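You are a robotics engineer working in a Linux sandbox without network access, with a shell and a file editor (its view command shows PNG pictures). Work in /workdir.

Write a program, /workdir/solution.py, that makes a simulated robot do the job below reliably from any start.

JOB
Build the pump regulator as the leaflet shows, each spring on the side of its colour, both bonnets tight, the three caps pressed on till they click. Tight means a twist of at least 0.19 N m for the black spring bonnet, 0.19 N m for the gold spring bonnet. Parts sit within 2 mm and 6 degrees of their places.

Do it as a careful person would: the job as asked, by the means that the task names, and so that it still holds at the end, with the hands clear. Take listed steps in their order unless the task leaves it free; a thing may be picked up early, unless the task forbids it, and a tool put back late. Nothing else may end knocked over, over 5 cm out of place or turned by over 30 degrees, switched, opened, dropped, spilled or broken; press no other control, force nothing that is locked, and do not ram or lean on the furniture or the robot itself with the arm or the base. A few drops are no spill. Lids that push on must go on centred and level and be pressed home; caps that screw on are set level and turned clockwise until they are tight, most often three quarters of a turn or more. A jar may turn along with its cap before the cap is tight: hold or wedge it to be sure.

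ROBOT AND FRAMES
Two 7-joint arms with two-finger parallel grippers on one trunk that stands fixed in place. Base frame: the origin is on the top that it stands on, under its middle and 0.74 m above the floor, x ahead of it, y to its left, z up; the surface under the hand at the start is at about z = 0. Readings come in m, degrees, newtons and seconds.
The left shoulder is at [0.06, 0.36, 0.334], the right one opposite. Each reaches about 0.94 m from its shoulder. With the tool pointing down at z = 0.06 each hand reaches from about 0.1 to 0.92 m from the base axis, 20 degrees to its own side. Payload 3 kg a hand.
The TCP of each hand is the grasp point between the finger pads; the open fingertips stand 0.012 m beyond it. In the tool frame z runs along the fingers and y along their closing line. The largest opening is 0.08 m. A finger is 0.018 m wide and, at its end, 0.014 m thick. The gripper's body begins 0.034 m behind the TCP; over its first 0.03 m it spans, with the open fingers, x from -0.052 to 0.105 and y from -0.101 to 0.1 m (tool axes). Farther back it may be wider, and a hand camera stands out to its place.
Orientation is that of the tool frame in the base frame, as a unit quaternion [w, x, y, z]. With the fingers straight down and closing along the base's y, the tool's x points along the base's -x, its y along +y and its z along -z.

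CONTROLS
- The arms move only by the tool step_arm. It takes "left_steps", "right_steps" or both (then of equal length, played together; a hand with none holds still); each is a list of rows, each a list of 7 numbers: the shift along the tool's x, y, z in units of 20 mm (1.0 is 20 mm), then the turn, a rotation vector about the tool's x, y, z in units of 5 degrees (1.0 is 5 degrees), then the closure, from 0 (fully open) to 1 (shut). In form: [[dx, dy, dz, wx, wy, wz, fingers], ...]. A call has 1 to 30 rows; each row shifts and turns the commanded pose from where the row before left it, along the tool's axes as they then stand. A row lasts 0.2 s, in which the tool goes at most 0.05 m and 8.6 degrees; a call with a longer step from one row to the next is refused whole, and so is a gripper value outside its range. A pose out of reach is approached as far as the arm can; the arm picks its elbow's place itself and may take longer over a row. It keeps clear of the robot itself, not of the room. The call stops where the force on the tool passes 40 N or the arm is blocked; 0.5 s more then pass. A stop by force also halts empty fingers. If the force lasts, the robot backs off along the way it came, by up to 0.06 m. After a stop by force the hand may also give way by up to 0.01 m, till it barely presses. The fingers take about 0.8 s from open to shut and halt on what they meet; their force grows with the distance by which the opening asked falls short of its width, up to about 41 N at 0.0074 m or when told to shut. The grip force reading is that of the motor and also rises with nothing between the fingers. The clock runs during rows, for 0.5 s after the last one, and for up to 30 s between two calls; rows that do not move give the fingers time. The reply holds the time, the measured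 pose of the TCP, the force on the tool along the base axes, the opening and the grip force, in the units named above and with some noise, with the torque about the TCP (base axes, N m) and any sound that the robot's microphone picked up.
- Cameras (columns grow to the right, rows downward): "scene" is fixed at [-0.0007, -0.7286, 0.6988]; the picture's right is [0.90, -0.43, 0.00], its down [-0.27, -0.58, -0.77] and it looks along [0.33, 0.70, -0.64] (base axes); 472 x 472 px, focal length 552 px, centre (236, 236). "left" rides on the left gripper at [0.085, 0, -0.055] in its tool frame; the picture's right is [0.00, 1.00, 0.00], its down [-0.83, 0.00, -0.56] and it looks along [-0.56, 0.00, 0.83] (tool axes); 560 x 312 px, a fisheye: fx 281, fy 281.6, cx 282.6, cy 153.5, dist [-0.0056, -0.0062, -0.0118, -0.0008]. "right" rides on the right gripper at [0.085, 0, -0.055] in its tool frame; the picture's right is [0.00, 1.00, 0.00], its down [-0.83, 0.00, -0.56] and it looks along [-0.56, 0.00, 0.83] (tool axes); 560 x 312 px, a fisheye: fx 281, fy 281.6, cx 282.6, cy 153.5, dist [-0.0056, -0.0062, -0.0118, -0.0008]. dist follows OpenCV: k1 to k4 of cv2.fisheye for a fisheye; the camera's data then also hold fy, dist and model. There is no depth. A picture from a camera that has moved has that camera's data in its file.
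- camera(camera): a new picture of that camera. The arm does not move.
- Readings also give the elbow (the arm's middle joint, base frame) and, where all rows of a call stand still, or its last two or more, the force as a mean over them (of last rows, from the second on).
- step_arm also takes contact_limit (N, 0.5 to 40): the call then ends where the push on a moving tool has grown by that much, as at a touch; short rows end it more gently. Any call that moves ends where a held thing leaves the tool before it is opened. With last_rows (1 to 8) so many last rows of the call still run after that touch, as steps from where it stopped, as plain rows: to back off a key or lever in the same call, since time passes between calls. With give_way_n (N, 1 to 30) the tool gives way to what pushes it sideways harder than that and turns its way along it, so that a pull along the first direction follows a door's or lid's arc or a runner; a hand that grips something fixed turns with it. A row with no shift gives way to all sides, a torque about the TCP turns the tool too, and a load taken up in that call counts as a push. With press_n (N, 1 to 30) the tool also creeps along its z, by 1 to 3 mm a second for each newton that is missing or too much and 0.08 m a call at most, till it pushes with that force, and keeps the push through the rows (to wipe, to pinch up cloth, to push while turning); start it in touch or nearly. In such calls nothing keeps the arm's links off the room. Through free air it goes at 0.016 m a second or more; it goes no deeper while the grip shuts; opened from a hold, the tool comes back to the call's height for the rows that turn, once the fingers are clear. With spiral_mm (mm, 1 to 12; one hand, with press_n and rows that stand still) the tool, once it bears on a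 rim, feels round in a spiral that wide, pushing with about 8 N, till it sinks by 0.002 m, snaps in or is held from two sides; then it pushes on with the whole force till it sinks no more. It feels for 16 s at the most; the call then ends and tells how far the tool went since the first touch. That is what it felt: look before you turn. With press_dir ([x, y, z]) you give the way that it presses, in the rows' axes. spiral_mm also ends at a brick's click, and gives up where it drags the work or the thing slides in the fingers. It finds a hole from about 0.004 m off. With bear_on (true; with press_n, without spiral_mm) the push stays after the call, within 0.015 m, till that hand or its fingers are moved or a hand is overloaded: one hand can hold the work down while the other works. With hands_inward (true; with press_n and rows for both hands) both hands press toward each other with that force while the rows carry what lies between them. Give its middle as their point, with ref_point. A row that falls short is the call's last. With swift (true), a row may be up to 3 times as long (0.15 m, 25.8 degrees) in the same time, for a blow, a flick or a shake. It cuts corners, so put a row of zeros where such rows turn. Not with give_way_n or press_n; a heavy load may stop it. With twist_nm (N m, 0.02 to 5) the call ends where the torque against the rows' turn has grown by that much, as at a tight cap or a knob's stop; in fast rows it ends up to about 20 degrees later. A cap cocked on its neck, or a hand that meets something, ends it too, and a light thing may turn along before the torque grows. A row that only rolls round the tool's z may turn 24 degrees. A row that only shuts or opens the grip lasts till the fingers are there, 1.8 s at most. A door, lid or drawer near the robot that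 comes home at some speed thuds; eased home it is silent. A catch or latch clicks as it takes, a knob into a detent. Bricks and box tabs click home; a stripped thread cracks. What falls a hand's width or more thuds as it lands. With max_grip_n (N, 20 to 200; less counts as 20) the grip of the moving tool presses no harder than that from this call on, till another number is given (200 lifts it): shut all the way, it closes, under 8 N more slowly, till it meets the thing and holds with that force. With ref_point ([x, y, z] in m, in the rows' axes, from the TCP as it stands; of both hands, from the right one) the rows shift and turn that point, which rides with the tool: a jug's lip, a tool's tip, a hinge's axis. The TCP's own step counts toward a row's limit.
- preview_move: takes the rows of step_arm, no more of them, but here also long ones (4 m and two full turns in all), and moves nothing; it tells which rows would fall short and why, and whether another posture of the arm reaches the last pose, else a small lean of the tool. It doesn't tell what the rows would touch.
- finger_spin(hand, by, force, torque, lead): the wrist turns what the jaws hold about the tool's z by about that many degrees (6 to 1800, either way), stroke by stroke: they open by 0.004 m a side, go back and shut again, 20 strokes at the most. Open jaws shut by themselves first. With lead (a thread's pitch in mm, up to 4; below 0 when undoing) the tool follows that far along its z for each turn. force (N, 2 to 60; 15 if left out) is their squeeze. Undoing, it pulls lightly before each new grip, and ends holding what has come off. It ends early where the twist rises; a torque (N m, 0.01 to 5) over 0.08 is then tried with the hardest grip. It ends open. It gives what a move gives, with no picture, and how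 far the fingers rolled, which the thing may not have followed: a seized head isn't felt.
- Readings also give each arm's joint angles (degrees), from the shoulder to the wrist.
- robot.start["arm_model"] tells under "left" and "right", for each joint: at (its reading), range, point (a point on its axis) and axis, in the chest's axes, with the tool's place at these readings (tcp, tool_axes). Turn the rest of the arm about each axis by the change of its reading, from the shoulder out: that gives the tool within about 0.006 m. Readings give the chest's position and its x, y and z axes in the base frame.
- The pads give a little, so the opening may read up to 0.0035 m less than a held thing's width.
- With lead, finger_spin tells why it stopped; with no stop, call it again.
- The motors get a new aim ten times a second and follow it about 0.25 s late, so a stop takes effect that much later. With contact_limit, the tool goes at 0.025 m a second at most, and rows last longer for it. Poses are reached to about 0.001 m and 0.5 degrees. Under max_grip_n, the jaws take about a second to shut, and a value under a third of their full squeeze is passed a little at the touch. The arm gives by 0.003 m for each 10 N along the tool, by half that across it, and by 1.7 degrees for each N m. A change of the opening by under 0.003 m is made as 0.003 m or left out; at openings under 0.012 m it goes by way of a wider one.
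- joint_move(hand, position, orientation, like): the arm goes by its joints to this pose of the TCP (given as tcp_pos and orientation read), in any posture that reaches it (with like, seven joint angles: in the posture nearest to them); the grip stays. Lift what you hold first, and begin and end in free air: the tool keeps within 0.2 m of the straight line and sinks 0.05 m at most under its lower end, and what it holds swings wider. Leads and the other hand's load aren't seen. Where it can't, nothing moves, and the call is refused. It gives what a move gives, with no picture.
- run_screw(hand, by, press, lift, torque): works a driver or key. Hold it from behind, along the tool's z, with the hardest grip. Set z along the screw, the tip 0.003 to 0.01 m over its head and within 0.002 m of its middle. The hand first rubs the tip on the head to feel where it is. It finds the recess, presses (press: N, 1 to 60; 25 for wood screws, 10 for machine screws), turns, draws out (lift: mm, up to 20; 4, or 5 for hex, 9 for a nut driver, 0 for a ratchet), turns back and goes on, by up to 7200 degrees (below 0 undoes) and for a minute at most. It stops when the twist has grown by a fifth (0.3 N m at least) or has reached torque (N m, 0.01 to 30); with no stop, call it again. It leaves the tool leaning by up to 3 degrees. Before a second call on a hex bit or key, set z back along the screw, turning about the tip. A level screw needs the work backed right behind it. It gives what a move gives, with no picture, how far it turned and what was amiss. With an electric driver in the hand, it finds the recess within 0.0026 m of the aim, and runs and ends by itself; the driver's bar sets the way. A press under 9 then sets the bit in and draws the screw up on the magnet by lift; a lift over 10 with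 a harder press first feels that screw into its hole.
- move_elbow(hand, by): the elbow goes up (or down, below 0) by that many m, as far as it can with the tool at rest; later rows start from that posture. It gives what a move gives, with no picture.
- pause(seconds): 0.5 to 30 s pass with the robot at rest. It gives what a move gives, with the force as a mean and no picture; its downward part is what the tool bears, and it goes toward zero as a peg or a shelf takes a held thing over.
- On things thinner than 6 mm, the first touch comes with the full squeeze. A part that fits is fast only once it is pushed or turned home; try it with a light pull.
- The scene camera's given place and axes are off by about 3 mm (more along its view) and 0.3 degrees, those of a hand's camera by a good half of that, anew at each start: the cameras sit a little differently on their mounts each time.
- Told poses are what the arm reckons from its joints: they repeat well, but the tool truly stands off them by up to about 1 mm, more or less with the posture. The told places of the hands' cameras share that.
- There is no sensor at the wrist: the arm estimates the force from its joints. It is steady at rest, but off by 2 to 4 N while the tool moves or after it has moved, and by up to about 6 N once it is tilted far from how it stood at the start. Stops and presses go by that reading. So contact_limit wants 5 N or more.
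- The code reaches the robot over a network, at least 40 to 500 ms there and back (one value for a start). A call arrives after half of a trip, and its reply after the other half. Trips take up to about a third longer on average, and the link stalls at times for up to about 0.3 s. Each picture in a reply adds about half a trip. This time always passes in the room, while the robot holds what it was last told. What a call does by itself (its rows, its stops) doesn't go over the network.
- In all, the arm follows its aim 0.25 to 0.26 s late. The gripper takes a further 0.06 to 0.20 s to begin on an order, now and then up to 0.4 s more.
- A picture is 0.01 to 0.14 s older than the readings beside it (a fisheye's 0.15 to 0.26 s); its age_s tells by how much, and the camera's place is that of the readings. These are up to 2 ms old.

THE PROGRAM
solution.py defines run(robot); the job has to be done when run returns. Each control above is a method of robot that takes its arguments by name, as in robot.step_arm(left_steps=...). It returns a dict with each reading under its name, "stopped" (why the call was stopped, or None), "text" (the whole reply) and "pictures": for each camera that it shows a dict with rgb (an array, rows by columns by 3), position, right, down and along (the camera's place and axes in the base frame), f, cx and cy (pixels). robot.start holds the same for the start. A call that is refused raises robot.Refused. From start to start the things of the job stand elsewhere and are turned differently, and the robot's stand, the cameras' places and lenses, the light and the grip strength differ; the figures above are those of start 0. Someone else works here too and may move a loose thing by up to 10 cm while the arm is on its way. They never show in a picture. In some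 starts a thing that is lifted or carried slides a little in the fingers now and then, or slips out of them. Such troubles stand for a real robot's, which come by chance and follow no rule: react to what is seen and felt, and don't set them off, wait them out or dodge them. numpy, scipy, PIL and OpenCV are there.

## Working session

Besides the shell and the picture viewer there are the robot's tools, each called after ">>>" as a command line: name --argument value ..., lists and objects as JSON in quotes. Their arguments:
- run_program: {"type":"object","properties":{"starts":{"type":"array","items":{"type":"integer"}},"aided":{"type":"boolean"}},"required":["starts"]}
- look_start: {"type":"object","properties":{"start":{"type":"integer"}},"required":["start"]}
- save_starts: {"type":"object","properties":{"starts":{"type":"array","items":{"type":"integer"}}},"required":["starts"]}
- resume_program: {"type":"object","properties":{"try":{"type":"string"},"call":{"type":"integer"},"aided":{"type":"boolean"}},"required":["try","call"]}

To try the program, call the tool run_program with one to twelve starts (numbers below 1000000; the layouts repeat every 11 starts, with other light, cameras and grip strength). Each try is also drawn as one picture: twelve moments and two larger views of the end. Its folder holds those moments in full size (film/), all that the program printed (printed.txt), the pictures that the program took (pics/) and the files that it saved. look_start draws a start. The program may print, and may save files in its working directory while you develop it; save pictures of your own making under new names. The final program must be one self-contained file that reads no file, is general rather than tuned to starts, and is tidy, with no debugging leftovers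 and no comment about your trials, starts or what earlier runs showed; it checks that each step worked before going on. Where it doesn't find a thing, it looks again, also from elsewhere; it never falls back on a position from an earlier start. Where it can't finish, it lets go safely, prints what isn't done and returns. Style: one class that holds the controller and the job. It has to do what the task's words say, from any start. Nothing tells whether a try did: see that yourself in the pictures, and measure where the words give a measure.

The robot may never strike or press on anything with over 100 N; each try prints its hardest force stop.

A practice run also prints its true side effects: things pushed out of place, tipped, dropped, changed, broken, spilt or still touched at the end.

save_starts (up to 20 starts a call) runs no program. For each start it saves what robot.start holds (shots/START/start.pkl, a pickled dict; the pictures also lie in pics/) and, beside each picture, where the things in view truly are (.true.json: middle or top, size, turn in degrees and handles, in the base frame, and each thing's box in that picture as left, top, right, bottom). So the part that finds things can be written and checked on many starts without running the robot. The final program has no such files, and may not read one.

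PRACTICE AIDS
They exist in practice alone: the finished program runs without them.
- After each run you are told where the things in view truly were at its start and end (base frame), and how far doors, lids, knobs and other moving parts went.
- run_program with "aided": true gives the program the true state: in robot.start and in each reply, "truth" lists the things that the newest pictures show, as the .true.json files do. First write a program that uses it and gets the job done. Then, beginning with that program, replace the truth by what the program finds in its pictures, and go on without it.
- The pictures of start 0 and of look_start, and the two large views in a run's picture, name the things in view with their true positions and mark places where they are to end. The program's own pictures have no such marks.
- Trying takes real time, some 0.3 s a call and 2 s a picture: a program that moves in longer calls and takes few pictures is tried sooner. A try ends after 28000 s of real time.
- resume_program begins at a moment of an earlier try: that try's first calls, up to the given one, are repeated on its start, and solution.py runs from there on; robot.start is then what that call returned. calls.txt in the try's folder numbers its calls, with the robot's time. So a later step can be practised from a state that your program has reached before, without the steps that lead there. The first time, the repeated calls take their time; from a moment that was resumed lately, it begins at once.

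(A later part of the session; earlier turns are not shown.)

```bash
cd /workdir && cat src/10_core.py
```

```text
class Assembler:
    """The controller of both arms and the job."""

    class Failed(Exception):
        """A step could not be done."""

    class Upset(Exception):
        """Something is not as it was thought to be, so the step begins again."""

    def __init__(self, robot):
        self.robot = robot
        self.now = robot.start
        self.closure = {hand: 0.0 for hand in SIDE}
        self.chain = {hand: self.read_chain(hand) for hand in SIDE}
        self.own = self.height_map(self.own_pieces())
        self.own_maps = [self.swollen(self.own, 2 * margin) for margin in MARGINS]
        self.cameras = {hand: dict(offset=np.zeros(3), turn=np.eye(3)) for hand in SIDE}
        self.bench = None
        self.things = []
        self.carriers = []
        self.body = None
        self.leaflet = None
        self.held = None
        self.active = None
        self.doubts = []
        self.doubted = []
        self.misjudged = []
        self.blocked = []
        self.unfit = []
        self.stale = False
        self.clicked = False
        self.turned = 0.0

    # ---------------------------------------------------------------- geometry

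    @staticmethod
    def unit(v):
        return v / np.linalg.norm(v, axis=-1, keepdims=True)

    @staticmethod
    def heading(angle):
        return np.array([np.cos(np.radians(angle)), np.sin(np.radians(angle)), 0.0])

    @staticmethod
    def bearing(v):
        return np.degrees(np.arctan2(v[..., 1], v[..., 0]))

    @staticmethod
    def slope(rise):
        """The angle over the level of a direction, given by its upward part."""
        return np.degrees(np.arcsin(np.clip(rise, -1, 1)))

    @staticmethod
    def wrap(angle, middle=0.0):
        return (angle - middle + 180) % 360 - 180 + middle

    @staticmethod
    def frame(yaw, tilt=0.0, roll=0.0):
        """Tool axes: leaning by tilt toward the heading yaw, and rolled about that heading."""
        angles = np.stack(np.broadcast_arrays(yaw, roll, 180.0 - np.asarray(tilt)), -1)
        return Rotation.from_euler('ZXY', angles, degrees=True).as_matrix()

    def angles(self, axes):
        yaw, roll, pitch = Rotation.from_matrix(axes).as_euler('ZXY', degrees=True).T
        return yaw, self.wrap(180 - pitch), roll

    def across(self, axis):
        """Two directions at right angles to an axis."""
        u = self.unit(np.cross(axis, UP if abs(axis[2]) < 0.7 else [1.0, 0.0, 0.0]))
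        return u, np.cross(axis, u)

    def circle(self, centre, axis, radius, count=24):
        u, v = self.across(axis)
        turn = np.arange(count)[:, None] * 2 * np.pi / count
        return centre + radius * (np.cos(turn) * u + np.sin(turn) * v)

    def hulls(self, thing, count=24):
        """The two rims of each cylinder that a part is made of, without what is sunk in a hole."""
        foot, axis, sunk = thing['foot'], thing['axis'], thing.get('sunk', 0)
        rim = self.circle(np.zeros(3), axis, MM, count)
        return [np.vstack([foot + axis * z * MM + radius * rim for z in (max(low, sunk), high)])
                for low, high, radius in PARTS[thing['kind']].rings if high > sunk]

    @staticmethod
    def length(kind):
        return PARTS[kind].rings[-1][1] * MM

    @staticmethod
    def balance(kind):
        """The height of a part's centre of mass over its foot."""
        low, high, radius = np.transpose(PARTS[kind].rings)
        return np.average((low + high) / 2, weights=(high - low) * radius ** 2) * MM

    def safe_slant(self, kind):
        """By how many degrees a part may lean when it is let go, and still come to stand."""
        return min(17.5, 0.7 * np.degrees(np.arctan(PARTS[kind].rings[0][2] * MM / self.balance(kind))))

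    def middle(self, thing):
        return thing['foot'] + thing['axis'] * self.length(thing['kind']) / 2

    def block(self, place, x, y, z):
        """The corners of a box, given by its spans in mm about a place (centre and yaw)."""
        ahead, left = self.heading(place['yaw']), self.heading(place['yaw'] + 90)
        return np.array([place['centre'] + (a * ahead + b * left + c * UP) * MM for a in x for b in y for c in z])

    def port(self, side):
        """The foot of the body's red (1), middle (0) or green (-1) bore."""
        return self.body['centre'] + self.heading(self.body['yaw'] + 90) * side * 48 * MM

    # ---------------------------------------------------------------- kinematics

    def read_chain(self, hand):
        model, chest = self.robot.start['arm_model'][hand], np.array(self.robot.start['chest position'])
        return dict(zero=np.radians(model['at']), limits=np.radians(np.add(model['range'], [4, -4])),
                    points=np.array(model['point']) + chest, axes=self.unit(np.array(model['axis'])),
                    tcp=np.array(model['tcp']) + chest,
                    tool=Rotation.from_matrix(np.array(model['tool_axes']).T).as_matrix())

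    def shoulder(self, hand):
        return self.chain[hand]['points'][0] * [1, 1, 0]

    def forward(self, hand, joints):
        """For rows of joint angles: the tool's pose and a point and the direction of each joint's axis."""
        chain = self.chain[hand]
        turn, shift = np.tile(np.eye(3), (len(joints), 1, 1)), np.zeros((len(joints), 3))
        points, axes = [], []
        for j in range(7):
            points.append(turn @ chain['points'][j] + shift)
            axes.append(turn @ chain['axes'][j])
            step = np.outer(joints[:, j] - chain['zero'][j], chain['axes'][j])
            turn = turn @ Rotation.from_rotvec(step).as_matrix()
            shift = points[-1] - turn @ chain['points'][j]
        return turn @ chain['tcp'] + shift, turn @ chain['tool'], np.stack(points, 1), np.stack(axes, 1)

    def inverse(self, hand, places, frames):
        """Elbow-up joint angles for tool poses, and by how many degrees they keep off their limits."""
        limits, side = self.chain[hand]['limits'], SIDE[hand]
        azimuth = self.bearing(places - self.shoulder(hand))
        roll = self.wrap(side * (self.bearing(frames[:, :, 1]) - 90 - azimuth), -45)
        joints = np.tile([0.0, 10, 0, 135, 0, 35, 0], (len(places), 1))
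        joints[:, 0], joints[:, 6] = -side * azimuth, roll
        joints = np.radians(joints)
        for _ in range(40):
            tcp, tool, points, axes = self.forward(hand, joints)
            twist = Rotation.from_matrix(frames @ tool.transpose(0, 2, 1)).as_rotvec()
            error = np.hstack([places - tcp, 0.3 * twist])
            slopes = np.concatenate([np.cross(axes, tcp[:, None] - points), 0.3 * axes], 2)
            gram = slopes.transpose(0, 2, 1) @ slopes + 2e-4 * np.eye(6)
            step = (slopes @ np.linalg.solve(gram, error[..., None]))[..., 0]
            step *= np.minimum(1, 0.3 / (np.abs(step).max(1, keepdims=True) + 1e-9))
            joints = np.clip(joints + step, limits[:, 0] + 0.02, limits[:, 1] - 0.02)
        slack = np.degrees(np.minimum(joints - limits[:, 0], limits[:, 1] - joints).min(1))
        return joints, np.where(np.linalg.norm(error, axis=1) < 0.002, slack, -1.0)

    # ---------------------------------------------------------------- room to move

    @staticmethod
    def cells(points):
        index = np.round((points[..., :2] - MAP_CORNER) / MAP_CELL).astype(np.int32)
        return np.clip(index, 0, np.array(MAP_SHAPE) - 1)

    def at_points(self, heights, points):
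        index = self.cells(points)
        return heights[index[..., 0], index[..., 1]]

    def column(self, centre, radius, top):
        return np.vstack([self.circle(centre + z * UP, UP, radius) for z in (0, top)])

    def posts(self):
        return np.array([np.zeros(3), *(self.shoulder(hand) for hand in SIDE)])

    def own_pieces(self):
        """Convex pieces of the robot's post and of the feet of its arms."""
        pieces = [self.block(ORIGIN, (-120, 73), (-26, 26), (89, 108)), self.column(np.zeros(3), 0.05, 0.05),
                  self.column(np.zeros(3), 0.04, 0.09), self.column(np.array([-0.012, 0, 0]), 0.027, 0.45)]
        for hand in SIDE:
            foot = self.shoulder(hand)
            pieces += [self.block(dict(centre=foot, yaw=0.0), (-160, 0), (-97, 97), (0, 90)),
                       self.column(foot, 0.076, 0.14), self.column(foot, 0.06, 0.3)]
        return pieces

    def fixed_pieces(self):
        """Convex pieces of the carriers and of the regulator's body."""
        pieces = [self.block(carrier, (-75, 75), (-20, 20), (0, 18)) for carrier in self.carriers]
        if self.body:
            pieces += [self.column(bolt, 0.007, 0.018) for bolt in self.block(self.body, (-35, 35), (-101, 101), (0,))]
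            pieces += [self.block(self.body, (-45, 45), (-111, 111), (0, 10)),
                       self.block(self.body, (-28, 28), (-78, 78), (0, 68)),
                       self.column(self.port(1), 0.013, 0.078), self.column(self.port(-1), 0.013, 0.078)]
        return pieces

    def height_map(self, pieces):
        heights = np.zeros(MAP_SHAPE, np.float32)
        for piece in sorted(pieces, key=lambda corners: corners[:, 2].max()):
            outline = cv2.convexHull(np.ascontiguousarray(self.cells(piece)[:, ::-1]))
            cv2.fillConvexPoly(heights, outline, float(piece[:, 2].max()))
        return heights

    def relief(self, skip=None):
        """The height map of all that is known to stand on the bench, but for one part."""
        pieces = self.fixed_pieces()
        for thing in self.things:
            if thing is not skip:
                pieces += self.hulls(thing)
        if self.leaflet:
            pieces += [self.block(self.leaflet, (x, 200), (-213, 213), (0, min(270, (x + 6) * 1.45)))
                       for x in range(-2, 196, 4)]
        return self.height_map(pieces)

    @staticmethod
    def swollen(heights, margin):
        """A height map with all things grown by a margin; the bare bench stays as it is."""
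        size = 2 * int(round(margin / MAP_CELL)) + 1
        wide = cv2.dilate(heights, cv2.getStructuringElement(cv2.MORPH_ELLIPSE, (size, size)))
        return np.where(wide > 0, wide + margin, 0)

    @staticmethod
    def hand_points(opening):
        """Points on the hand's faces, in the tool frame."""
        half = opening / MM / 2
        prisms = [(-width, width, outline, 11) for width, outline in HAND]
        for sign in (1, -1):
            prisms += [(sign * half, sign * (half + 14), [(-9, 12), (9, 12), (9, -9), (-9, -9)], 7),
                       (sign * (half + 12), sign * (half + 27), [(-10, -20), (10, -20), (10, -34), (-10, -34)], 10)]
        points = []
        for left, right, outline, pitch in prisms:
            corners = np.array(outline, float)
            rim = np.vstack([np.linspace(a, b, int(np.linalg.norm(b - a) / pitch) + 1, endpoint=False)
                             for a, b in zip(corners, np.roll(corners, -1, 0))])
            points += [np.insert(rim, 1, y, 1) for y in np.linspace(left, right, int(abs(right - left) / pitch) + 2)]
            points += [np.insert((rim[::2] + corners.mean(0)) / 2, 1, y, 1) for y in (left, right)]
        return np.vstack(points) * MM

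    def load_points(self, hand):
        """Points on a hand and on what it holds, in the tool frame."""
        points = self.hand_points(max(self.opening(hand), 0.08 * (1 - self.closure[hand])))
        return np.vstack([points, *(self.hulls(self.held) if self.held else [])])

    def arm_centres(self, hand, joints):
        """Points along the middle of the wrist and forearm, for rows of joint angles."""
        tcp, tool, points, axes = self.forward(hand, joints)
        elbow, wrist, pin = points[:, 3], points[:, 5], axes[:, 5]
        centres = [tcp - 0.207 * tool[:, :, 2], wrist + 0.06 * pin, wrist - 0.06 * pin]
        return np.stack(centres + [wrist + share * (elbow - wrist) for share in (0.25, 0.5, 0.75)], 1)

    def arm_points(self, hand, joints):
        """Points on the underside of the wrist and forearm, for rows of joint angles."""
        ball = np.vstack([self.circle(-UP * np.sin(dip), UP, np.cos(dip), 14) for dip in (0, 0.5, 0.9, 1.3)])
        return (self.arm_centres(hand, joints)[:, :, None] + 0.062 * ball).reshape(len(joints), -1, 3)

    def strain(self, hand, joints):
        """What it costs that the arm crowds the robot's posts or the other shoulder, or stretches its wrist."""
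        links = self.arm_points(hand, joints)
        crowding = (self.at_points(self.own, links) > links[..., 2]).mean(1)
        other = self.block(dict(centre=self.shoulder(hand) * [1, -1, 0], yaw=0.0), (-60, 0, 60), (0,), (270, 334))
        gap = np.linalg.norm(self.arm_centres(hand, joints)[:, :, None] - other, axis=-1).min((1, 2))
        return 30 * crowding + 100 * np.maximum(0.19 - gap, 0) + np.clip(16 - np.degrees(joints[:, 5]), 0, 30) / 6

    def depth_in(self, heights, points):
        """By how much each set of points has to rise to be clear of a height map."""
        return (self.at_points(heights, points) - points[..., 2]).max(-1)

    def clearance(self, maps, points):
        """The widest of the margins that each set of points keeps."""
        return np.max([np.where(self.depth_in(heights, points) < 0, margin, 0)
                       for margin, heights in zip(MARGINS, maps)], 0)

    def hidden(self, thing, places, frames):
        """For poses of the tool, whether the robot or a fixture hides some of a part from the hand's camera."""
        start = self.middle(thing) * [1, 1, 0] + (thing['foot'][2] + thing.get('sunk', 0) * MM) * UP
        sights = np.linspace(start, places + frames @ EYE, 20, axis=-2)[..., 2:, :]
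        return self.depth_in(np.maximum(self.height_map(self.fixed_pieces()), self.own), sights) > 0

    def way_out(self, places, frames):
        """The way out of a grasp: straight up, but aslant where the tool leans far over to get close to the robot."""
        close = np.linalg.norm((places[..., None, :] - self.posts())[..., :2], axis=-1).min(-1, keepdims=True) < 0.135
        return UP - (close & (frames[..., 2:, 0] > 0.5)) * frames[..., 2] * [1.2, 1.2, 0]

    # ---------------------------------------------------------------- motion

    def pose(self, hand):
        w, x, y, z = self.now[hand + '_orientation']
        return np.array(self.now[hand + '_tcp_pos']), Rotation.from_quat([x, y, z, w]).as_matrix()

    def opening(self, hand):
        return self.now[hand + '_grip_width']

    def force(self, hand):
        return np.array(self.now[hand + '_contact_force'])

    def rows(self, hand, poses, step, turn=8.0):
        """Rows that lead from the present pose through the given ones."""
        place, axes = self.pose(hand)
        rows = []
        for goal, goal_axes in poses:
            spin = Rotation.from_matrix(axes.T @ goal_axes).as_rotvec()
            count = max(1, int(np.ceil(max(np.linalg.norm(goal - place) / step,
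                                           np.degrees(np.linalg.norm(spin)) / turn))))
            for k in range(count):
< truncated lines 302-419 >
...DY):
        """Takes a hand up and out of the work, straight up and leaning if its wrist is caught, and on to a station."""
        at, tool = self.pose(hand)
        hinge = self.heading(self.bearing(at - self.shoulder(hand)) - 90)
        goals = [(np.array(READY[:3]) * [1, SIDE[hand], 1], self.frame(0.0))]
        goals += [(at * [1, 1, 0] + 0.42 * UP, Rotation.from_rotvec(lean * hinge, degrees=True).as_matrix() @ tool)
                  for lean in (0, 20, -20, 40, -40)]
        for goal in goals:
            if self.reachable(hand, self.route(hand, *goal)) and self.travel(hand, *goal):
                break
        else:
            self.lift(hand, self.pose(hand)[0] * [1, 1, 0] + 0.42 * UP, 0.02)
        if self.pose(hand)[0][2] < 0.32:
            raise self.Failed(f'the {hand} arm finds no way out')
        self.swing(hand, *station)

    def use(self, hand):
        """Parks the other hand and brings this one out; straightens its arm if the elbow has drifted aside."""
        if self.active != hand:
            if self.active:
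                self.retire(self.active, PARKED)
            self.active = hand
            self.body = self.cameras[hand].get('body', self.body)
            self.swing(hand, *READY)
        elif self.elbow_aside(hand) > (60 if self.held else 40):
            self.retire(hand)

    def elbow_aside(self, hand):
        return abs(self.now[hand + '_joint angles'][2])

    def either_hand(self):
        """Both hands, with what it costs to change over to one."""
        return {hand: 0.5 * (hand != self.active) for hand in SIDE}

    def hands_for(self, step):
        """The hands that can bring a step's part right down into its port."""
        place = self.port(step.side) + (step.low + PARTS[step.kind].grip) * MM * UP
        return [hand for hand in SIDE if (hand, step) not in self.unfit
                and self.inverse(hand, place[None], self.frame([0.0]))[1][0] > 0] or list(SIDE)

    # ---------------------------------------------------------------- grasps

    def stance(self, thing):
        rise = thing['axis'][2]
        return 'upright' if rise > 0.95 else 'inverted' if rise < -0.95 else 'lying'

    @staticmethod
    def tip_reach(lean):
        """How far the corner of a leaning finger stands beyond the grasp point."""
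        return (12 * np.cos(np.radians(lean)) + 9 * np.sin(np.radians(abs(lean)))) * MM

    def grasp_options(self, thing):
        """Ways to take a part: (cost, grasp point, (yaw, tilt, roll), jaw opening); dearer if it is then hidden."""
        lying = self.stance(thing) == 'lying'
        options = self.side_grasps(thing) + self.end_grasps(thing) if lying else self.top_grasps(thing)
        options += self.skew_grasps(thing) if self.stance(thing) != 'upright' else []
        _, points, angles, _ = (np.array(column) for column in zip(*options))
        hidden = self.hidden(thing, points + 0.06 * UP, self.frame(*angles.T))
        return [(cost + 3 * blind, *rest) for blind, (cost, *rest) in zip(hidden, options)]

    def tips_height(self, thing, tilt):
        """How high over the bench the fingertips take a standing part, the hand clear of the bench; or None."""
        part = PARTS[thing['kind']]
        if self.stance(thing) == 'inverted':
            low, high, _ = max(part.rings, key=lambda ring: ring[2])
            return thing['foot'][2] - min(high - 1.5, low + 16) * MM
        lowest = (self.hand_points(0.04) @ self.frame(0.0, tilt)[2]).min() + self.tip_reach(tilt)
        least = max(part.grip - 12, (0.002 - lowest - thing['foot'][2]) / MM)
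        for tips in np.arange(least, part.rings[-1][1], 0.5):
            if max((radius, high) for _, high, radius in part.rings if high > tips - 1)[1] >= tips + 4:
                return thing['foot'][2] + tips * MM
        return None

    def top_grasps(self, thing):
        """Grasps of a standing part; one that stands on its head is taken aslant, so that it can be laid down."""
        widest, options = 2 * MM * max(ring[2] for ring in PARTS[thing['kind']].rings), []
        tilts = {33: 0, 27: 2, -48: 0, -42: 2, 0: 12}
        if self.stance(thing) == 'upright':
            tilts = {tilt: 4 * bool(tilt) + abs(tilt) / 12 for tilt in GRASP_TILTS}
        for tilt, cost in tilts.items():
            tips = self.tips_height(thing, tilt)
            for yaw, shift in product(range(0, 360, 10), (0, 0.004, -0.004)) if tips else ():
                point = thing['foot'] * [1, 1, 0] + (tips + self.tip_reach(tilt)) * UP
                point += (shift + 0.003 * (tilt < -45)) * self.heading(yaw)
                options += [(cost + extra + 300 * abs(shift), point, (yaw, tilt, 0), widest + gap)
                            for gap, extra in ((0.016, 0.0), (0.008, 0.7))]
        return options

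    def side_grasps(self, thing):
        """Grasps across a lying part; those that let it be stood up cost least."""
        part, length, axis, options = PARTS[thing['kind']], self.length(thing['kind']), thing['axis'], []
        widest = 2 * MM * max(ring[2] for ring in part.rings)
        best = max(0.017, min(part.grip * MM - 0.004, length * 0.68))
        hull = np.vstack(self.hulls(thing, 12))
        stations = {best: 0.0, **({length * 0.5: 1.5, length * 0.3: 3.0} if length > 0.03 else {length + 0.003: 1.5})}
        slants = np.radians(self.safe_slant(thing['kind']) - 1) * np.array([[0.0], [0.5], [1.0]])
        for gap, extra in ((0.024, 0.0), (0.012, 0.7)):
            points = self.hand_points(widest + gap)
            fingers = points[points[:, 2] > -0.01]
            for sign, lean, roll in ((s, l, r) for s in (1, -1) for r in (0, 8, -8, 15, -15, 22, -22)
                                     for l in (50, 45, 39, 33, 27, 20, 10, 0, -10, -20, -32)):
                angles = (self.bearing(-sign * axis), sign * lean, roll)
                axes, back = self.frame(*angles), self.frame(angles[0], 0, roll)[:, 2]
                ups = np.cos(slants) * axis + np.sin(slants) * self.unit(axis * (axes[:, 2] @ axis) - axes[:, 2])
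                lowest = (points @ (ups @ axes).T).min(0)
                for station, cost in stations.items():
                    point = thing['foot'] + axis * station
                    rise = max(0.0, 0.002 - (point[2] + (fingers @ axes[2]).min())) / -back[2]
                    point = point - rise * back
                    fits = ((hull - point) @ axes[:, 2]).min() > -0.032 and point[2] + (points @ axes[2]).min() > 0
                    if fits and rise < self.tip_reach(lean) - 0.0035:
                        stands = (lowest - ((hull - point) @ ups.T).min(0) > 0.002) & (lean > 15)
                        cost += 1.2 * stands.argmax() + abs(lean - 40) / 15 if stands.any() else 10 + abs(lean - 20) / 20
                        options.append((cost + extra + abs(roll) / 8, point, angles, widest + gap))
        return options

    def end_grasps(self, thing):
        """Grasps from end to end of a lying part, good for carrying it elsewhere."""
        rings = PARTS[thing['kind']].rings
        span, tips = rings[-1][1] * MM, 0.002
        if span > 0.074:
            span, tips = rings[-1][0] * MM, self.middle(thing)[2] + (rings[-1][2] + 1.5) * MM
        centre = (thing['foot'] + thing['axis'] * span / 2) * [1, 1, 0]
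        return [(13 + abs(tilt) / 10, centre + UP * (tips + self.tip_reach(tilt)),
                 (self.bearing(thing['axis']) + turn, tilt, 0), min(0.08, span + 0.014))
                for turn in (90, -90) for tilt in (0, 10, -10, 20, -20, -30)]

    def skew_grasps(self, thing):
        """Grasps from any side of a fallen part, good only for getting it out of a corner."""
        hull, middle, points = np.vstack(self.hulls(thing, 12)), self.middle(thing), self.hand_points(0.04)
        options = []
        for tilt, yaw in product(GRASP_TILTS, range(0, 360, 10)):
            axes, reach = self.frame(yaw, tilt), self.tip_reach(tilt)
            level = max(hull[:, 2].min() + reach, -(points @ axes[2]).min(), middle[2] + reach - 0.012) + 0.002
            point, span = middle * [1, 1, 0] + level * UP, 0.004 * np.ceil(np.ptp(hull @ axes[:, 1]) / 0.004)
            if level - reach < middle[2] - 0.002 and span < 0.07 and ((hull - point) @ axes[:, 2]).min() > -0.032:
                options += [(18 + abs(tilt) / 10 + 300 * abs(shift), point + shift * self.heading(yaw),
                             (yaw, tilt, 0), span + 0.01) for shift in (0, 0.004, -0.004)]
        return options

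    def rank(self, options, heights, hands):
        """Yields (cost, hand, option) for those that are free and in reach, the best first; hands come with a cost."""
        maps = [self.swollen(heights, margin) for margin in MARGINS]
        options, waiting = sorted(options, key=lambda option: option[0]), []
        for first in range(0, len(options), 300):
            waiting = sorted(waiting + self.rate(options[first:first + 300], maps, hands), key=lambda entry: entry[0])
            bound = options[first + 300][0] + 4 if first + 300 < len(options) else np.inf
            while waiting and waiting[0][0] <= bound:
                yield waiting.pop(0)

    def rate(self, options, maps, hands):
        """Adds to the options' costs what comes of little room, joints near their ends and a strained arm."""
        places = np.array([option[1] for option in options])
        frames = self.frame(*np.transpose([option[2] for option in options]))
        openings = np.array([option[3] for option in options])
        ways = self.way_out(places, frames)
        room, own_room = np.zeros((2, len(options)))
        for opening in set(openings):
            chosen = openings == opening
            cloud = places[chosen, None] + self.hand_points(opening) @ frames[chosen].transpose(0, 2, 1)
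            room[chosen] = self.clearance(maps, cloud)
            under_plate = np.clip(0.085 - cloud[..., 2:], 0, 0.022) * (np.abs(cloud[..., 1:2]) < 0.036)
            own_room[chosen] = self.clearance(self.own_maps, cloud + under_plate * (ways[chosen, None] - UP))
        free, rated = np.flatnonzero((room > 0) & (own_room > 0)), []
        for hand in hands if len(free) else ():
            joints, slack = self.inverse(hand, places[free], frames[free])
            slack = np.minimum(slack, self.inverse(hand, (places + 0.06 * ways)[free], frames[free])[1])
            arm_room = self.clearance(maps, self.arm_points(hand, joints))
            for k, spare, arm, extra in zip(free, slack, arm_room, self.strain(hand, joints) + hands[hand]):
                if spare > 0 and arm > 0.005:
                    cost = options[k][0] + 0.016 / room[k] + 0.016 / arm + 0.016 / own_room[k]
                    rated.append((cost + 12 / (min(spare, 30) + 2) + extra, hand, options[k]))
                    OWN[hand, id(options[k])] = (own_room[k], round(extra, 1), round(spare))
        return rated

    def choose(self, options, heights, hands, hover=0.06, suits=None, again=True):
        """The best option that suits and that the robot confirms, as (hand, point, axes, opening); or None."""
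        refused, asked = list(self.blocked), 0
        for cost, hand, option in self.rank(options, heights, hands):
            _, point, angles, opening = option
            if any(hand == h and np.abs(self.wrap(np.subtract(angles, a))).max() < span
                   and np.linalg.norm(point - p) < 0.02 for h, p, a, span in refused):
                continue
            axes = self.frame(*angles)
            if not suits or suits(point, axes):
                self.use(hand)
                log('  try', round(cost, 1), hand, point, np.round(angles), opening, OWN[hand, id(option)])
                above = point + hover * self.way_out(point, axes)
                if self.reachable(hand, self.route(hand, above, axes) + [(point, axes)]):
                    log('chosen', 'after', len(refused))
                    return hand, point, axes, opening
                asked += 1
            refused.append((hand, point, angles, 5))
            if asked > 50:
                break
        if asked and again:
            self.retire(self.active)
            return self.choose(options, heights, hands, hover, suits, False)
        return None

    def slopes_held(self):
        """The slope of the held part's axis at each of the TILTS of the tool."""
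        return self.slope(self.frame(0.0, TILTS)[:, 2] @ self.held['axis'])

    def resting_tilt(self, hand):
        """The tilt at which the hand sets its part down as nearly upright as it can, and the tool's height then."""
        kind, ups = self.held['kind'], self.frame(0.0, TILTS)[:, 2]
        heights = -(np.vstack(self.hulls(self.held)) @ ups.T).min(0)
        possible = heights + (self.hand_points(self.opening(hand)) @ ups.T).min(0) > 0.0012
        for slope in (90, *PARTS[kind].lies):
            askew = np.where(possible, np.abs(self.slopes_held() - slope), 999)
            if askew.min() <= (self.safe_slant(kind) if slope == 90 else 8):
                break
        best = np.argmin(askew + 0.01 * np.abs(TILTS))
        return TILTS[best], heights[best]

    def resting_options(self, hand):
        """Ways to set the held part down on a free spot."""
        tilt, height = self.resting_tilt(hand)
        here, middle = self.pose(hand)[0], self.middle(self.held)
        free = self.swollen(np.maximum(self.relief(), self.own), 0.045)
        wanted = [thing['foot'] for thing in self.loose() if thing['kind'] == self.steps_left()[0].kind]
        spots = []
        for spot in self.grid((0.14, 0.55), (-0.49, 0.5), 0.035).reshape(-1, 3):
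            apart = min(np.linalg.norm(spot - self.port(side)) for side in (1, 0, -1))
            reach = np.linalg.norm(spot - self.shoulder(hand))
            if self.at_points(free, spot) == 0 and apart > 0.125 and reach > 0.33:
                cost = 8 * np.linalg.norm((spot - here)[:2]) + 5 * apart + 25 * max(0.0, reach - 0.6)
                spots.append((cost + 4 * any(np.linalg.norm(spot - foot) < 0.15 for foot in wanted), spot))
        options = []
        for cost, spot in sorted(spots, key=lambda entry: entry[0])[:60]:
            for yaw in range(0, 360, 30):
                point = spot - self.frame(yaw, tilt) @ middle * [1, 1, 0] + height * UP
                options.append((cost, point, (yaw, tilt, 0), min(0.08, self.opening(hand) + 0.016)))
        return options

    def handy(self, thing, maps):
        """Tells whether a part would lie open to one of its best grasps, for a hand that can fit it."""
        hands = self.hands_for(next(step for step in self.steps_left() if step.kind == thing['kind']))
        options = sorted(self.grasp_options(thing), key=lambda option: -option[0])
        best = {round(option[2][0] / 90) % 4: option for option in options if option[0] < options[-1][0] + 2}
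        return any(cost < option[0] + 6
                   for cost, _, option in self.rate(list(best.values()), maps, dict.fromkeys(hands, 0)))
```

```bash
cd /workdir && sed -n 295,425p src/10_core.py
```

```text
        place, axes = self.pose(hand)
        rows = []
        for goal, goal_axes in poses:
            spin = Rotation.from_matrix(axes.T @ goal_axes).as_rotvec()
            count = max(1, int(np.ceil(max(np.linalg.norm(goal - place) / step,
                                           np.degrees(np.linalg.norm(spin)) / turn))))
            for k in range(count):
                tool = axes @ Rotation.from_rotvec(spin * k / count).as_matrix()
                shift = tool.T @ (goal - place) / count / 0.02
                rows.append([*shift.tolist(), *(np.degrees(spin) / count / 5).tolist(), self.closure[hand]])
            place, axes = goal, goal_axes
        return rows

    def still(self, hand, count=1):
        return [[0.0] * 6 + [self.closure[hand]]] * count

    def note(self, reply):
        """Takes in the readings of a call; raises Upset if the held part has left the fingers."""
        self.now = reply
        log('   heard', reply['heard']) if reply.get('heard') else None
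        self.clicked |= any(sound in str(reply.get('heard')) for sound in ('snap', 'click'))
        if self.held and self.opening(self.active) < 0.003:
            log('LOST', self.held['kind'], self.pose(self.active)[0], reply['stopped'])
            self.held = None
            self.doubts.append(self.pose(self.active)[0])
            raise self.Upset('the part has slipped out')

    def play(self, hand, rows, **options):
        """Runs rows; returns why they ended early, or None."""
        for first in range(0, len(rows), 30):
            self.note(self.robot.step_arm(**{hand + '_steps': rows[first:first + 30]}, **options))
            reason = self.now['stopped'] or next((key for key in self.now if 'out of reach' in key), None)
            if reason:
                return reason
        return None

    def move(self, hand, place, axes=None, step=0.02, **options):
        axes = self.pose(hand)[1] if axes is None else axes
        return self.play(hand, self.rows(hand, [(place, axes)], step), **options)

    def settle(self, hand, place, axes, within=0.6 * MM):
        """Takes out what the arm lags behind a pose in free air."""
        for _ in range(2):
            at, tool = self.pose(hand)
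            askew = np.degrees(Rotation.from_matrix(tool.T @ axes).magnitude())
            if np.linalg.norm(at - place) < within and askew < 0.6:
                break
            self.move(hand, place, axes, 0.01)

    def set_jaws(self, hand, opening, **options):
        self.closure[hand] = float(np.clip(1 - opening / 0.08, 0, 1))
        self.play(hand, self.still(hand), **options)

    def route(self, hand, goal, goal_axes):
        """Poses that swing the tool about its shoulder to a goal, no higher than the bench's things ask."""
        start, axes = self.pose(hand)
        yaw, tilt, roll = np.transpose([self.angles(axes), self.angles(goal_axes)])
        base, side = self.shoulder(hand), SIDE[hand]
        reach = [np.linalg.norm((p - base)[:2]) for p in (start, goal)]
        azimuth = np.array([self.bearing(p - base) for p in (start, goal)])
        wrist = self.wrap(side * (yaw - azimuth), np.array([self.now[hand + '_joint angles'][6], -45]))
        count = int(min(22, max(np.linalg.norm(goal - start) / 0.045, np.ptp(wrist) / 16,
                                np.ptp(azimuth) / 8, np.ptp(tilt) / 8))) + 1
        share = np.linspace(0, 1, 3 * count + 1)
        swing, radius, wrist, tilt, roll, level = (np.interp(share, (0, 1), ends) for ends in
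                                                   (azimuth, reach, wrist, tilt, roll, (start[2], goal[2])))
        if count > 4:
            radius = np.maximum(radius, np.interp(share, (0, 0.2, 0.8, 1), (reach[0], 0.31, 0.31, reach[1])))
        places = base + radius[:, None] * np.array([self.heading(a) for a in swing])
        frames = self.frame(swing + side * wrist, tilt, roll)
        wide = self.swollen(self.relief(), 0.016)
        cloud = places[:, None] + self.load_points(hand) @ frames.transpose(0, 2, 1)
        need = np.maximum(level, self.depth_in(np.maximum(wide, np.minimum(self.own_maps[-1], 0.15)), cloud) + 0.008)
        need = np.max([np.pad(need, 3, 'edge')[k:k + len(need)] for k in range(7)], 0)
        places[:, 2] = np.minimum(np.maximum.accumulate(need), np.maximum.accumulate(need[::-1])[::-1])
        places, frames = places[::3], frames[::3]
        joints, _ = self.inverse(hand, places, frames)
        places[:, 2] += max(0.0, self.depth_in(wide, self.arm_points(hand, joints)).max())
        return list(zip(places, frames)) + [(goal, goal_axes)]

    def reachable(self, hand, poses):
        try:
            reply = self.robot.preview_move(**{hand + '_steps': self.rows(hand, poses, 9.0, 179.0)})
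        except self.robot.Refused:
            return False
        log('   preview', len(poses), reply['text'][:130].replace('\n', ' ')) if 'fall short' in reply['text'] else None
        return not any('fall short' in key for key in reply)

    def travel(self, hand, goal, axes):
        """Takes the tool to a pose in free air."""
        poses = self.route(hand, goal, axes)
        stop = self.play(hand, self.rows(hand, poses, 0.03 if self.held else 0.045))
        miss = np.linalg.norm(self.pose(hand)[0] - goal)
        log('travel', hand, goal, np.round(self.angles(axes)), 'top', round(max(p[2] for p, _ in poses), 3), 'miss', round(miss, 4), stop, self.now[hand + '_joint angles'])
        return stop is None and miss < 0.012

    def lift(self, hand, goal, step=0.01):
        """Raises the tool to a place; if the robot itself is in the way, it steps aside first."""
        for _ in range(2):
            stop = self.move(hand, goal, step=step)
            at, tool = self.pose(hand)
            if at[2] > goal[2] - 0.01 or 'force' in str(stop):
                return
        room, cloud = self.swollen(self.relief(), 0.002), at + self.load_points(hand) @ tool.T
        log('   sidestep', at, stop)
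        for size, turn, rise in product((0.05, 0.1), (0, 45, -45, 90, -90, 135, -135, 180), (0.02, 0.0)):
            way = np.linspace(0.1, 1, 19)[:, None, None] * (size * self.heading(turn) + rise * UP)
            aside = at + way[-1, 0]
            poses = [(aside, tool), (aside * [1, 1, 0] + max(goal[2], aside[2]) * UP, tool)]
            if self.depth_in(room, cloud + way).max() < 0 and self.reachable(hand, poses):
                self.play(hand, self.rows(hand, poses, step))
                return

    def swing(self, hand, x, y, z, yaw):
        """Goes by the joints to a pose high over the hand's own side, and arrives with the elbow up."""
        place, axes = np.array([x, SIDE[hand] * y, z]), self.frame(SIDE[hand] * yaw)
        joints = np.degrees(self.inverse(hand, place[None], axes[None])[0][0])
        try:
            self.note(self.robot.joint_move(hand=hand, position=place.tolist(), like=joints.tolist(),
                                            orientation=np.roll(Rotation.from_matrix(axes).as_quat(), 1).tolist()))
        except self.robot.Refused:
            self.travel(hand, place, axes)
        log('swing', hand, self.now[hand + '_joint angles'], self.now['stopped'], self.now['t'])

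    def retire(self, hand, station=READY):
        """Takes a hand up and out of the work, straight up and leaning if its wrist is caught, and on to a station."""
        at, tool = self.pose(hand)
        hinge = self.heading(self.bearing(at - self.shoulder(hand)) - 90)
        goals = [(np.array(READY[:3]) * [1, SIDE[hand], 1], self.frame(0.0))]
        goals += [(at * [1, 1, 0] + 0.42 * UP, Rotation.from_rotvec(lean * hinge, degrees=True).as_matrix() @ tool)
                  for lean in (0, 20, -20, 40, -40)]
```

```bash
cd /workdir && sed -n 1,290p src/40_job.py
```

```text
    # ---------------------------------------------------------------- keeping track of the parts

    def loose(self):
        return [thing for thing in self.things if 'step' not in thing]

    def steps_left(self):
        return [step for step in STEPS if all(thing.get('step') != step for thing in self.things)]

    def missing(self):
        """The kinds of the parts whose place is not known."""
        kinds = [step.kind for step in STEPS]
        for thing in self.things + [self.held] * bool(self.held):
            kinds.remove(thing['kind'])
        return kinds

    def others(self, thing):
        return [other for other in self.things if other is not thing]

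    def doubt(self, thing):
        """Forgets where a part is, and has it looked for there."""
        self.things = self.others(thing)
        self.doubts.append(self.middle(thing))

    def fitted(self, step):
        """A step's part in its final place."""
        top = 78 if 'spool' in step.kind else 68
        return dict(kind=step.kind, foot=self.port(step.side) + step.rest * MM * UP, axis=UP,
                    sunk=max(0, top - step.rest), step=step)

    def started(self, step):
        """A cap or bonnet that stands in its port and has yet to be made fast."""
        thing = self.fitted(step)
        del thing['step']
        return dict(thing, foot=thing['foot'] + STANDOFF[step.fitting] * MM * UP)

    def clear_arms(self):
        for hand in sorted(SIDE, key=lambda hand: -abs(self.pose(hand)[0][1])):
            places = self.pose(hand)[0] * [1, 1, 0], np.array(READY[:3]) * [1, SIDE[hand], 0]
            self.play(hand, self.rows(hand, [(place + READY[2] * UP, self.frame(0.0)) for place in places], 0.045))
            self.swing(hand, *PARKED)

    def views_from(self, hand, stations):
        """Takes a picture at each station (x, y, z, yaw) that the hand gets to."""
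        self.use(hand)
        self.closure[hand] = 0.0
        views = []
        for *place, yaw in stations:
            if self.reachable(hand, self.route(hand, np.array(place), self.frame(yaw))):
                self.travel(hand, np.array(place), self.frame(yaw))
                views.append(self.look(hand))
        return views

    def survey(self, shift=0.0):
        """Looks over the whole bench with both hands, and finds the fixtures and all loose parts anew."""
        views = {hand: self.views_from(hand, [(x - shift, side * (y + shift), z, side * (yaw - 400 * shift))
                                              for x, y, z, yaw in SURVEY]) for hand, side in SIDE.items()}
        if not self.body:
            self.find_body(sum(views.values(), []))
        if not self.body:
            return
        for hand in reversed(SIDE):
            if 'body' not in self.cameras[hand] and not self.things:
                close = self.views_from(hand, [(*self.port(side)[:2], z, SIDE[hand] * yaw)
                                               for side, z, yaw in CLOSE_UPS])
                self.calibrate(hand, views[hand][2::3] + close)
                views[hand] += close
        views = sum(views.values(), [])
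        self.things = [thing for thing in self.things if 'step' in thing]
        self.find_fixtures(views)
        self.find_bench(views)
        self.things += self.detect(views, self.missing())
        tell(self, *self.things)

    def look_round(self, spot):
        """Looks at a spot from three sides, and finds anew the parts that are in doubt there."""
        log('look round', spot)
        views, low = [], max(0.14, self.at_points(self.swollen(self.relief(), 0.03), spot) + 0.02)
        for middle in (0, 120, 240):
            options = [(abs(turn) / 15 - tilt / 10 + 60 * rise, spot * [1, 1, 0] + (low + rise) * UP
                        - short * self.heading(middle + turn), (middle + turn, tilt, 0), 0.08)
                       for turn in (0, 20, -20, 40, -40) for tilt in (0, -15) for rise in (0, 0.03, 0.07)
                       for short in (0.03, 0.08)]
            found = self.choose(options, self.relief(), self.either_hand(), 0.0)
            if found:
                hand, point, axes, _ = found
                self.closure[hand] = 0.0
                self.travel(hand, point, axes)
                views.append(self.look(hand))
        if views:
            self.review(views)
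            self.look_in_port(views, spot)
            self.things += self.detect(views, self.missing(), [(c - 0.2, c + 0.2) for c in spot[:2]])
            tell(self, *self.loose())

    def look_in_port(self, views, spot):
        """Takes note of the next part if it stands in its port; caps and bonnets then still have to be made fast."""
        step = self.steps_left()[0]
        thing = self.started(step) if step.fitting in STANDOFF else self.fitted(step)
        near = np.linalg.norm((spot - thing['foot'])[:2]) < 0.05
        if near and step.kind in self.missing() and self.shows(thing, views):
            self.things.append(thing)

    def review(self, views):
        """Checks the loose parts and the carriers against fresh views, and doubts those that are gone."""
        for thing in self.loose():
            away = min(np.linalg.norm(self.seen_from(view, self.middle(thing))) for view in views)
            if away < 0.4 and not thing.get('sunk'):
                seen = self.relocate(thing, views)
                log('      review', thing['kind'], round(away, 2), 'fit', round(seen['fit'], 2), 'seen', round(seen['seen'], 2), np.round((seen['foot'] - thing['foot']) * 1000, 1)) if seen['fit'] < 0.7 and seen['seen'] > 0.4 else None
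                if seen['seen'] > 0.4 and seen['fit'] < (0.35 if away < 0.25 else -0.2):
                    self.doubt(thing)
        for carrier in self.carriers:
            top = [self.block(carrier, (-70, 70), (-15, 15), (18,))]
            shown = np.concatenate([view['shares']['bench'][self.cover(view, top) & view['clear']] for view in views])
            if len(shown) > 500 and shown.mean() > 0.3 * 255:
                log('      carrier gone', carrier, shown.mean())
                self.stale = True

    def relocate(self, thing, views):
        images = self.colour_evidence(views, PARTS[thing['kind']].colour, self.others(thing))
        return self.match(thing, views, images, 0.006)

    def search(self, step):
        """The loose parts for a step; looks again, first near by and then all over, where something is amiss."""
        for attempt in range(4):
            if attempt:
                self.doubts, self.stale = [], False
                self.survey(0.02 * attempt)
            while self.doubts and not self.stale:
                spot = self.doubts.pop()
                if self.missing():
                    self.look_round(spot)
            if step not in self.steps_left():
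                raise self.Upset('the part is in its place already')
            found = [thing for thing in self.loose() if thing['kind'] == step.kind]
            if found and not self.stale:
                return found
        raise self.Failed(f'the {step.kind} is not to be found')

    # ---------------------------------------------------------------- taking and setting down

    def reach(self, hand, point, axes, hover):
        """Travels to some way over a pose, and arrives with the elbow up."""
        above = point + hover * self.way_out(point, axes)
        arrived = self.travel(hand, above, axes)
        if arrived and self.elbow_aside(hand) > 60:
            self.retire(hand)
            arrived = self.travel(hand, above, axes)
        if not arrived:
            self.blocked.append((hand, point, self.angles(axes), 8))
            self.retire(hand)
            raise self.Upset('the hand did not get there')
        if self.elbow_aside(hand) > 25:
            self.note(self.robot.move_elbow(hand=hand, by=0.1))
            log('   elbow', self.now[hand + '_joint angles'], self.now['t'])

    def close_in(self, hand, point, axes, height, step, limit):
        """Feels its way to some height over a pose; tells whether it met anything; backs out if the arm falls short."""
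        way = self.way_out(point, axes)
        self.move(hand, point + height * way, axes, step, contact_limit=limit)
        log('   arrived', height, np.round((self.pose(hand)[0] - point - height * way) * 1000, 1))
        if not self.now['stopped'] and np.linalg.norm(self.pose(hand)[0] - point - height * way) > 0.004:
            self.blocked.append((hand, point, self.angles(axes), 12))
            self.move(hand, point + 0.06 * way, axes, 0.01)
            raise self.Upset('the arm falls short')
        return bool(self.now['stopped'])

    def confirm(self, thing, views):
        """Trims the place of a part by close views; raises Upset if it is not as it was known."""
        newest = views[-1]
        if self.hidden(thing, newest['at'], newest['tool']):
            newest['clear'] &= ~self.cover(newest, self.fixed_pieces() + self.own_pieces(), 2)
            log('   hidden', [round(self.in_view(view, thing), 2) for view in views])
        self.review([newest])
        if self.doubts or self.stale:
            raise self.Upset('something has been moved')
        if max(self.in_view(view, thing) for view in views) < 0.4:
            return
        seen = thing if thing.get('sunk') else self.relocate(thing, views)
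        seen = self.refine(self.refine(seen if seen.get('seen', 1) > 0.5 else thing, views), views, 0.001)
        log('   confirm', thing['kind'], 'fit', round(seen.get('fit', 9), 2), 'seen', round(seen.get('seen', 9), 2), 'edges', round(seen['edges'], 2), np.round((self.middle(seen) - self.middle(thing)) * 1000, 1))
        tell(self, seen)
        if seen['edges'] > 0.33 and seen.get('fit', 1) > 0.6:
            seen = self.right_way_up(seen, views)
            thing.update(foot=seen['foot'], axis=seen['axis'])
        elif not self.count_like(thing, self.doubted):
            self.doubted.append(thing)
            self.doubt(thing)
            raise self.Upset('the part is not as it seemed')

    def in_view(self, view, thing):
        """How much of a part a view can show."""
        shown = view['clear'][self.cover(view, self.hulls(thing))]
        return shown.sum() / (len(shown) + 1)

    def view_from_above(self, hand, opening):
        """A view of what lies under the fingers, from a little farther ahead if the hand has room there."""
        at, tool = self.pose(hand)
        ahead = at - 0.04 * tool[:, 0] * [1, 1, 0]
        room = self.swollen(np.maximum(self.relief(), self.own), 0.006)
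        if -tool[2, 2] < 0.97 or self.depth_in(room, ahead + self.hand_points(opening) @ tool.T) > 0:
            return self.look(hand)
        self.move(hand, ahead, tool)
        view = self.look(hand)
        self.move(hand, at, tool)
        return view

    def pick(self, thing, grasp):
        """Takes a loose part by a chosen grasp and lifts it."""
        hand, point, axes, opening = grasp
        self.closure[hand] = 1 - opening / 0.08
        way, views = self.way_out(point, axes), []
        self.reach(hand, point, axes, 0.06)
        for height in (0.028, 0.0):
            views.append(self.look(hand) if views else self.view_from_above(hand, opening))
            middle, axis = self.middle(thing), thing['axis']
            self.confirm(thing, views)
            turn = self.wrap(self.bearing(thing['axis']) - self.bearing(axis)) * (self.stance(thing) == 'lying')
            if np.linalg.norm(self.middle(thing) - middle) > 0.003 or abs(turn) > 4 or thing['axis'] @ axis < 0:
                raise self.Upset('the part lies a little otherwise')
            spin = Rotation.from_euler('z', turn, degrees=True).as_matrix()
            point, axes = self.middle(thing) + spin @ (point - middle), spin @ axes
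            if self.close_in(hand, point, axes, height, 0.01 if height else 0.005, 8):
                state(self, hand, 'TOUCH')
                self.blocked.append((hand, point, self.angles(axes), 25))
                self.back_off(hand, thing, point + 0.06 * way)
            if height:
                self.settle(hand, point + height * way, axes)
        self.set_jaws(hand, 0.0)
        state(self, hand, 'shut')
        if not self.as_wide_as(hand, thing):
            self.set_jaws(hand, opening)
            self.back_off(hand, thing, point + 0.06 * way)
        self.take_in(hand, thing)
        self.lift(hand, point + 0.06 * way)

    def as_wide_as(self, hand, thing):
        """Tells whether the shut fingers stand as far apart as they should on a part."""
        part, tool = PARTS[thing['kind']], self.pose(hand)[1]
        least, most = 2 * min(ring[2] for ring in part.rings), np.ptp(np.vstack(self.hulls(thing)) @ tool[:, 1]) / MM
        if self.stance(thing) == 'upright' and tool[2, 2] < -0.87:
            least = most = part.width
        return least - 3.7 < self.opening(hand) / MM < most + 1.2

    def back_off(self, hand, thing, place):
        """Gives up a grasp and has the part looked for again."""
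        self.lift(hand, place)
        self.misjudged.append(thing)
        self.doubt(thing)
        raise self.Upset('the grasp missed')

    def take_in(self, hand, thing):
        """Notes how a part that still rests in its place sits between the shut fingers."""
        at, tool = self.pose(hand)
        middle, axis = (self.middle(thing) - at) @ tool, thing['axis'] @ tool
        if abs(axis[1]) < 0.7 and abs(tool[2, 1]) < 0.05:
            middle, axis = middle * [1, 0, 1], self.unit(axis * [1, 0, 1])
        self.things = self.others(thing)
        self.held = dict(kind=thing['kind'], foot=middle - axis * self.length(thing['kind']) / 2, axis=axis,
                         width=self.opening(hand))

    def carried(self, at, tool):
        """The held part in the base frame, with the tool at a pose."""
        return dict(kind=self.held['kind'], foot=at + tool @ self.held['foot'], axis=tool @ self.held['axis'])

    def released(self, at, tool):
        """The held part as it comes to rest on the bench when it is let go at a pose."""
        thing = self.carried(at, tool)
        slope = min([90, -90, *PARTS[thing['kind']].lies], key=lambda slope: abs(slope - self.slope(thing['axis'][2])))
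        spot = thing['foot'] if slope == 90 else self.middle(thing)
        return self.posed(thing['kind'], spot * [1, 1, 0], slope, self.bearing(thing['axis']))

    def sits_fast(self, hand, view):
        """Notes by how much the held part has slid down in the fingers; tells whether they still hold it as before."""
        at, tool = self.pose(hand)
        thing = self.carried(at, tool)
        drop, _, found = self.fit([view], [(self.hulls(thing, 48), PARTS[thing['kind']].colour)], at,
                                  self.shifts(0.008, UP) + self.shifts(0.0006, tool[:, 1]))
        log('   sits', thing['kind'], round(found, 2), np.round(drop * 1000, 1), 'w', self.opening(hand), self.held['width'])
        tell(self, thing)
        if drop[2] < -0.0015 and found > 0.4:
            self.held['foot'] = self.held['foot'] + drop[2] * tool[2]
        return abs(self.opening(hand) - self.held['width']) < 0.002 and found > 0.2

    def set_down(self, hand):
        """Puts the held part where it is easy to take again, upright if the hand allows it."""
        heights = self.relief()
        maps = [self.swollen(heights, margin) for margin in MARGINS]
        found = self.choose(self.resting_options(hand), heights, {hand: 0}, 0.035,
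```

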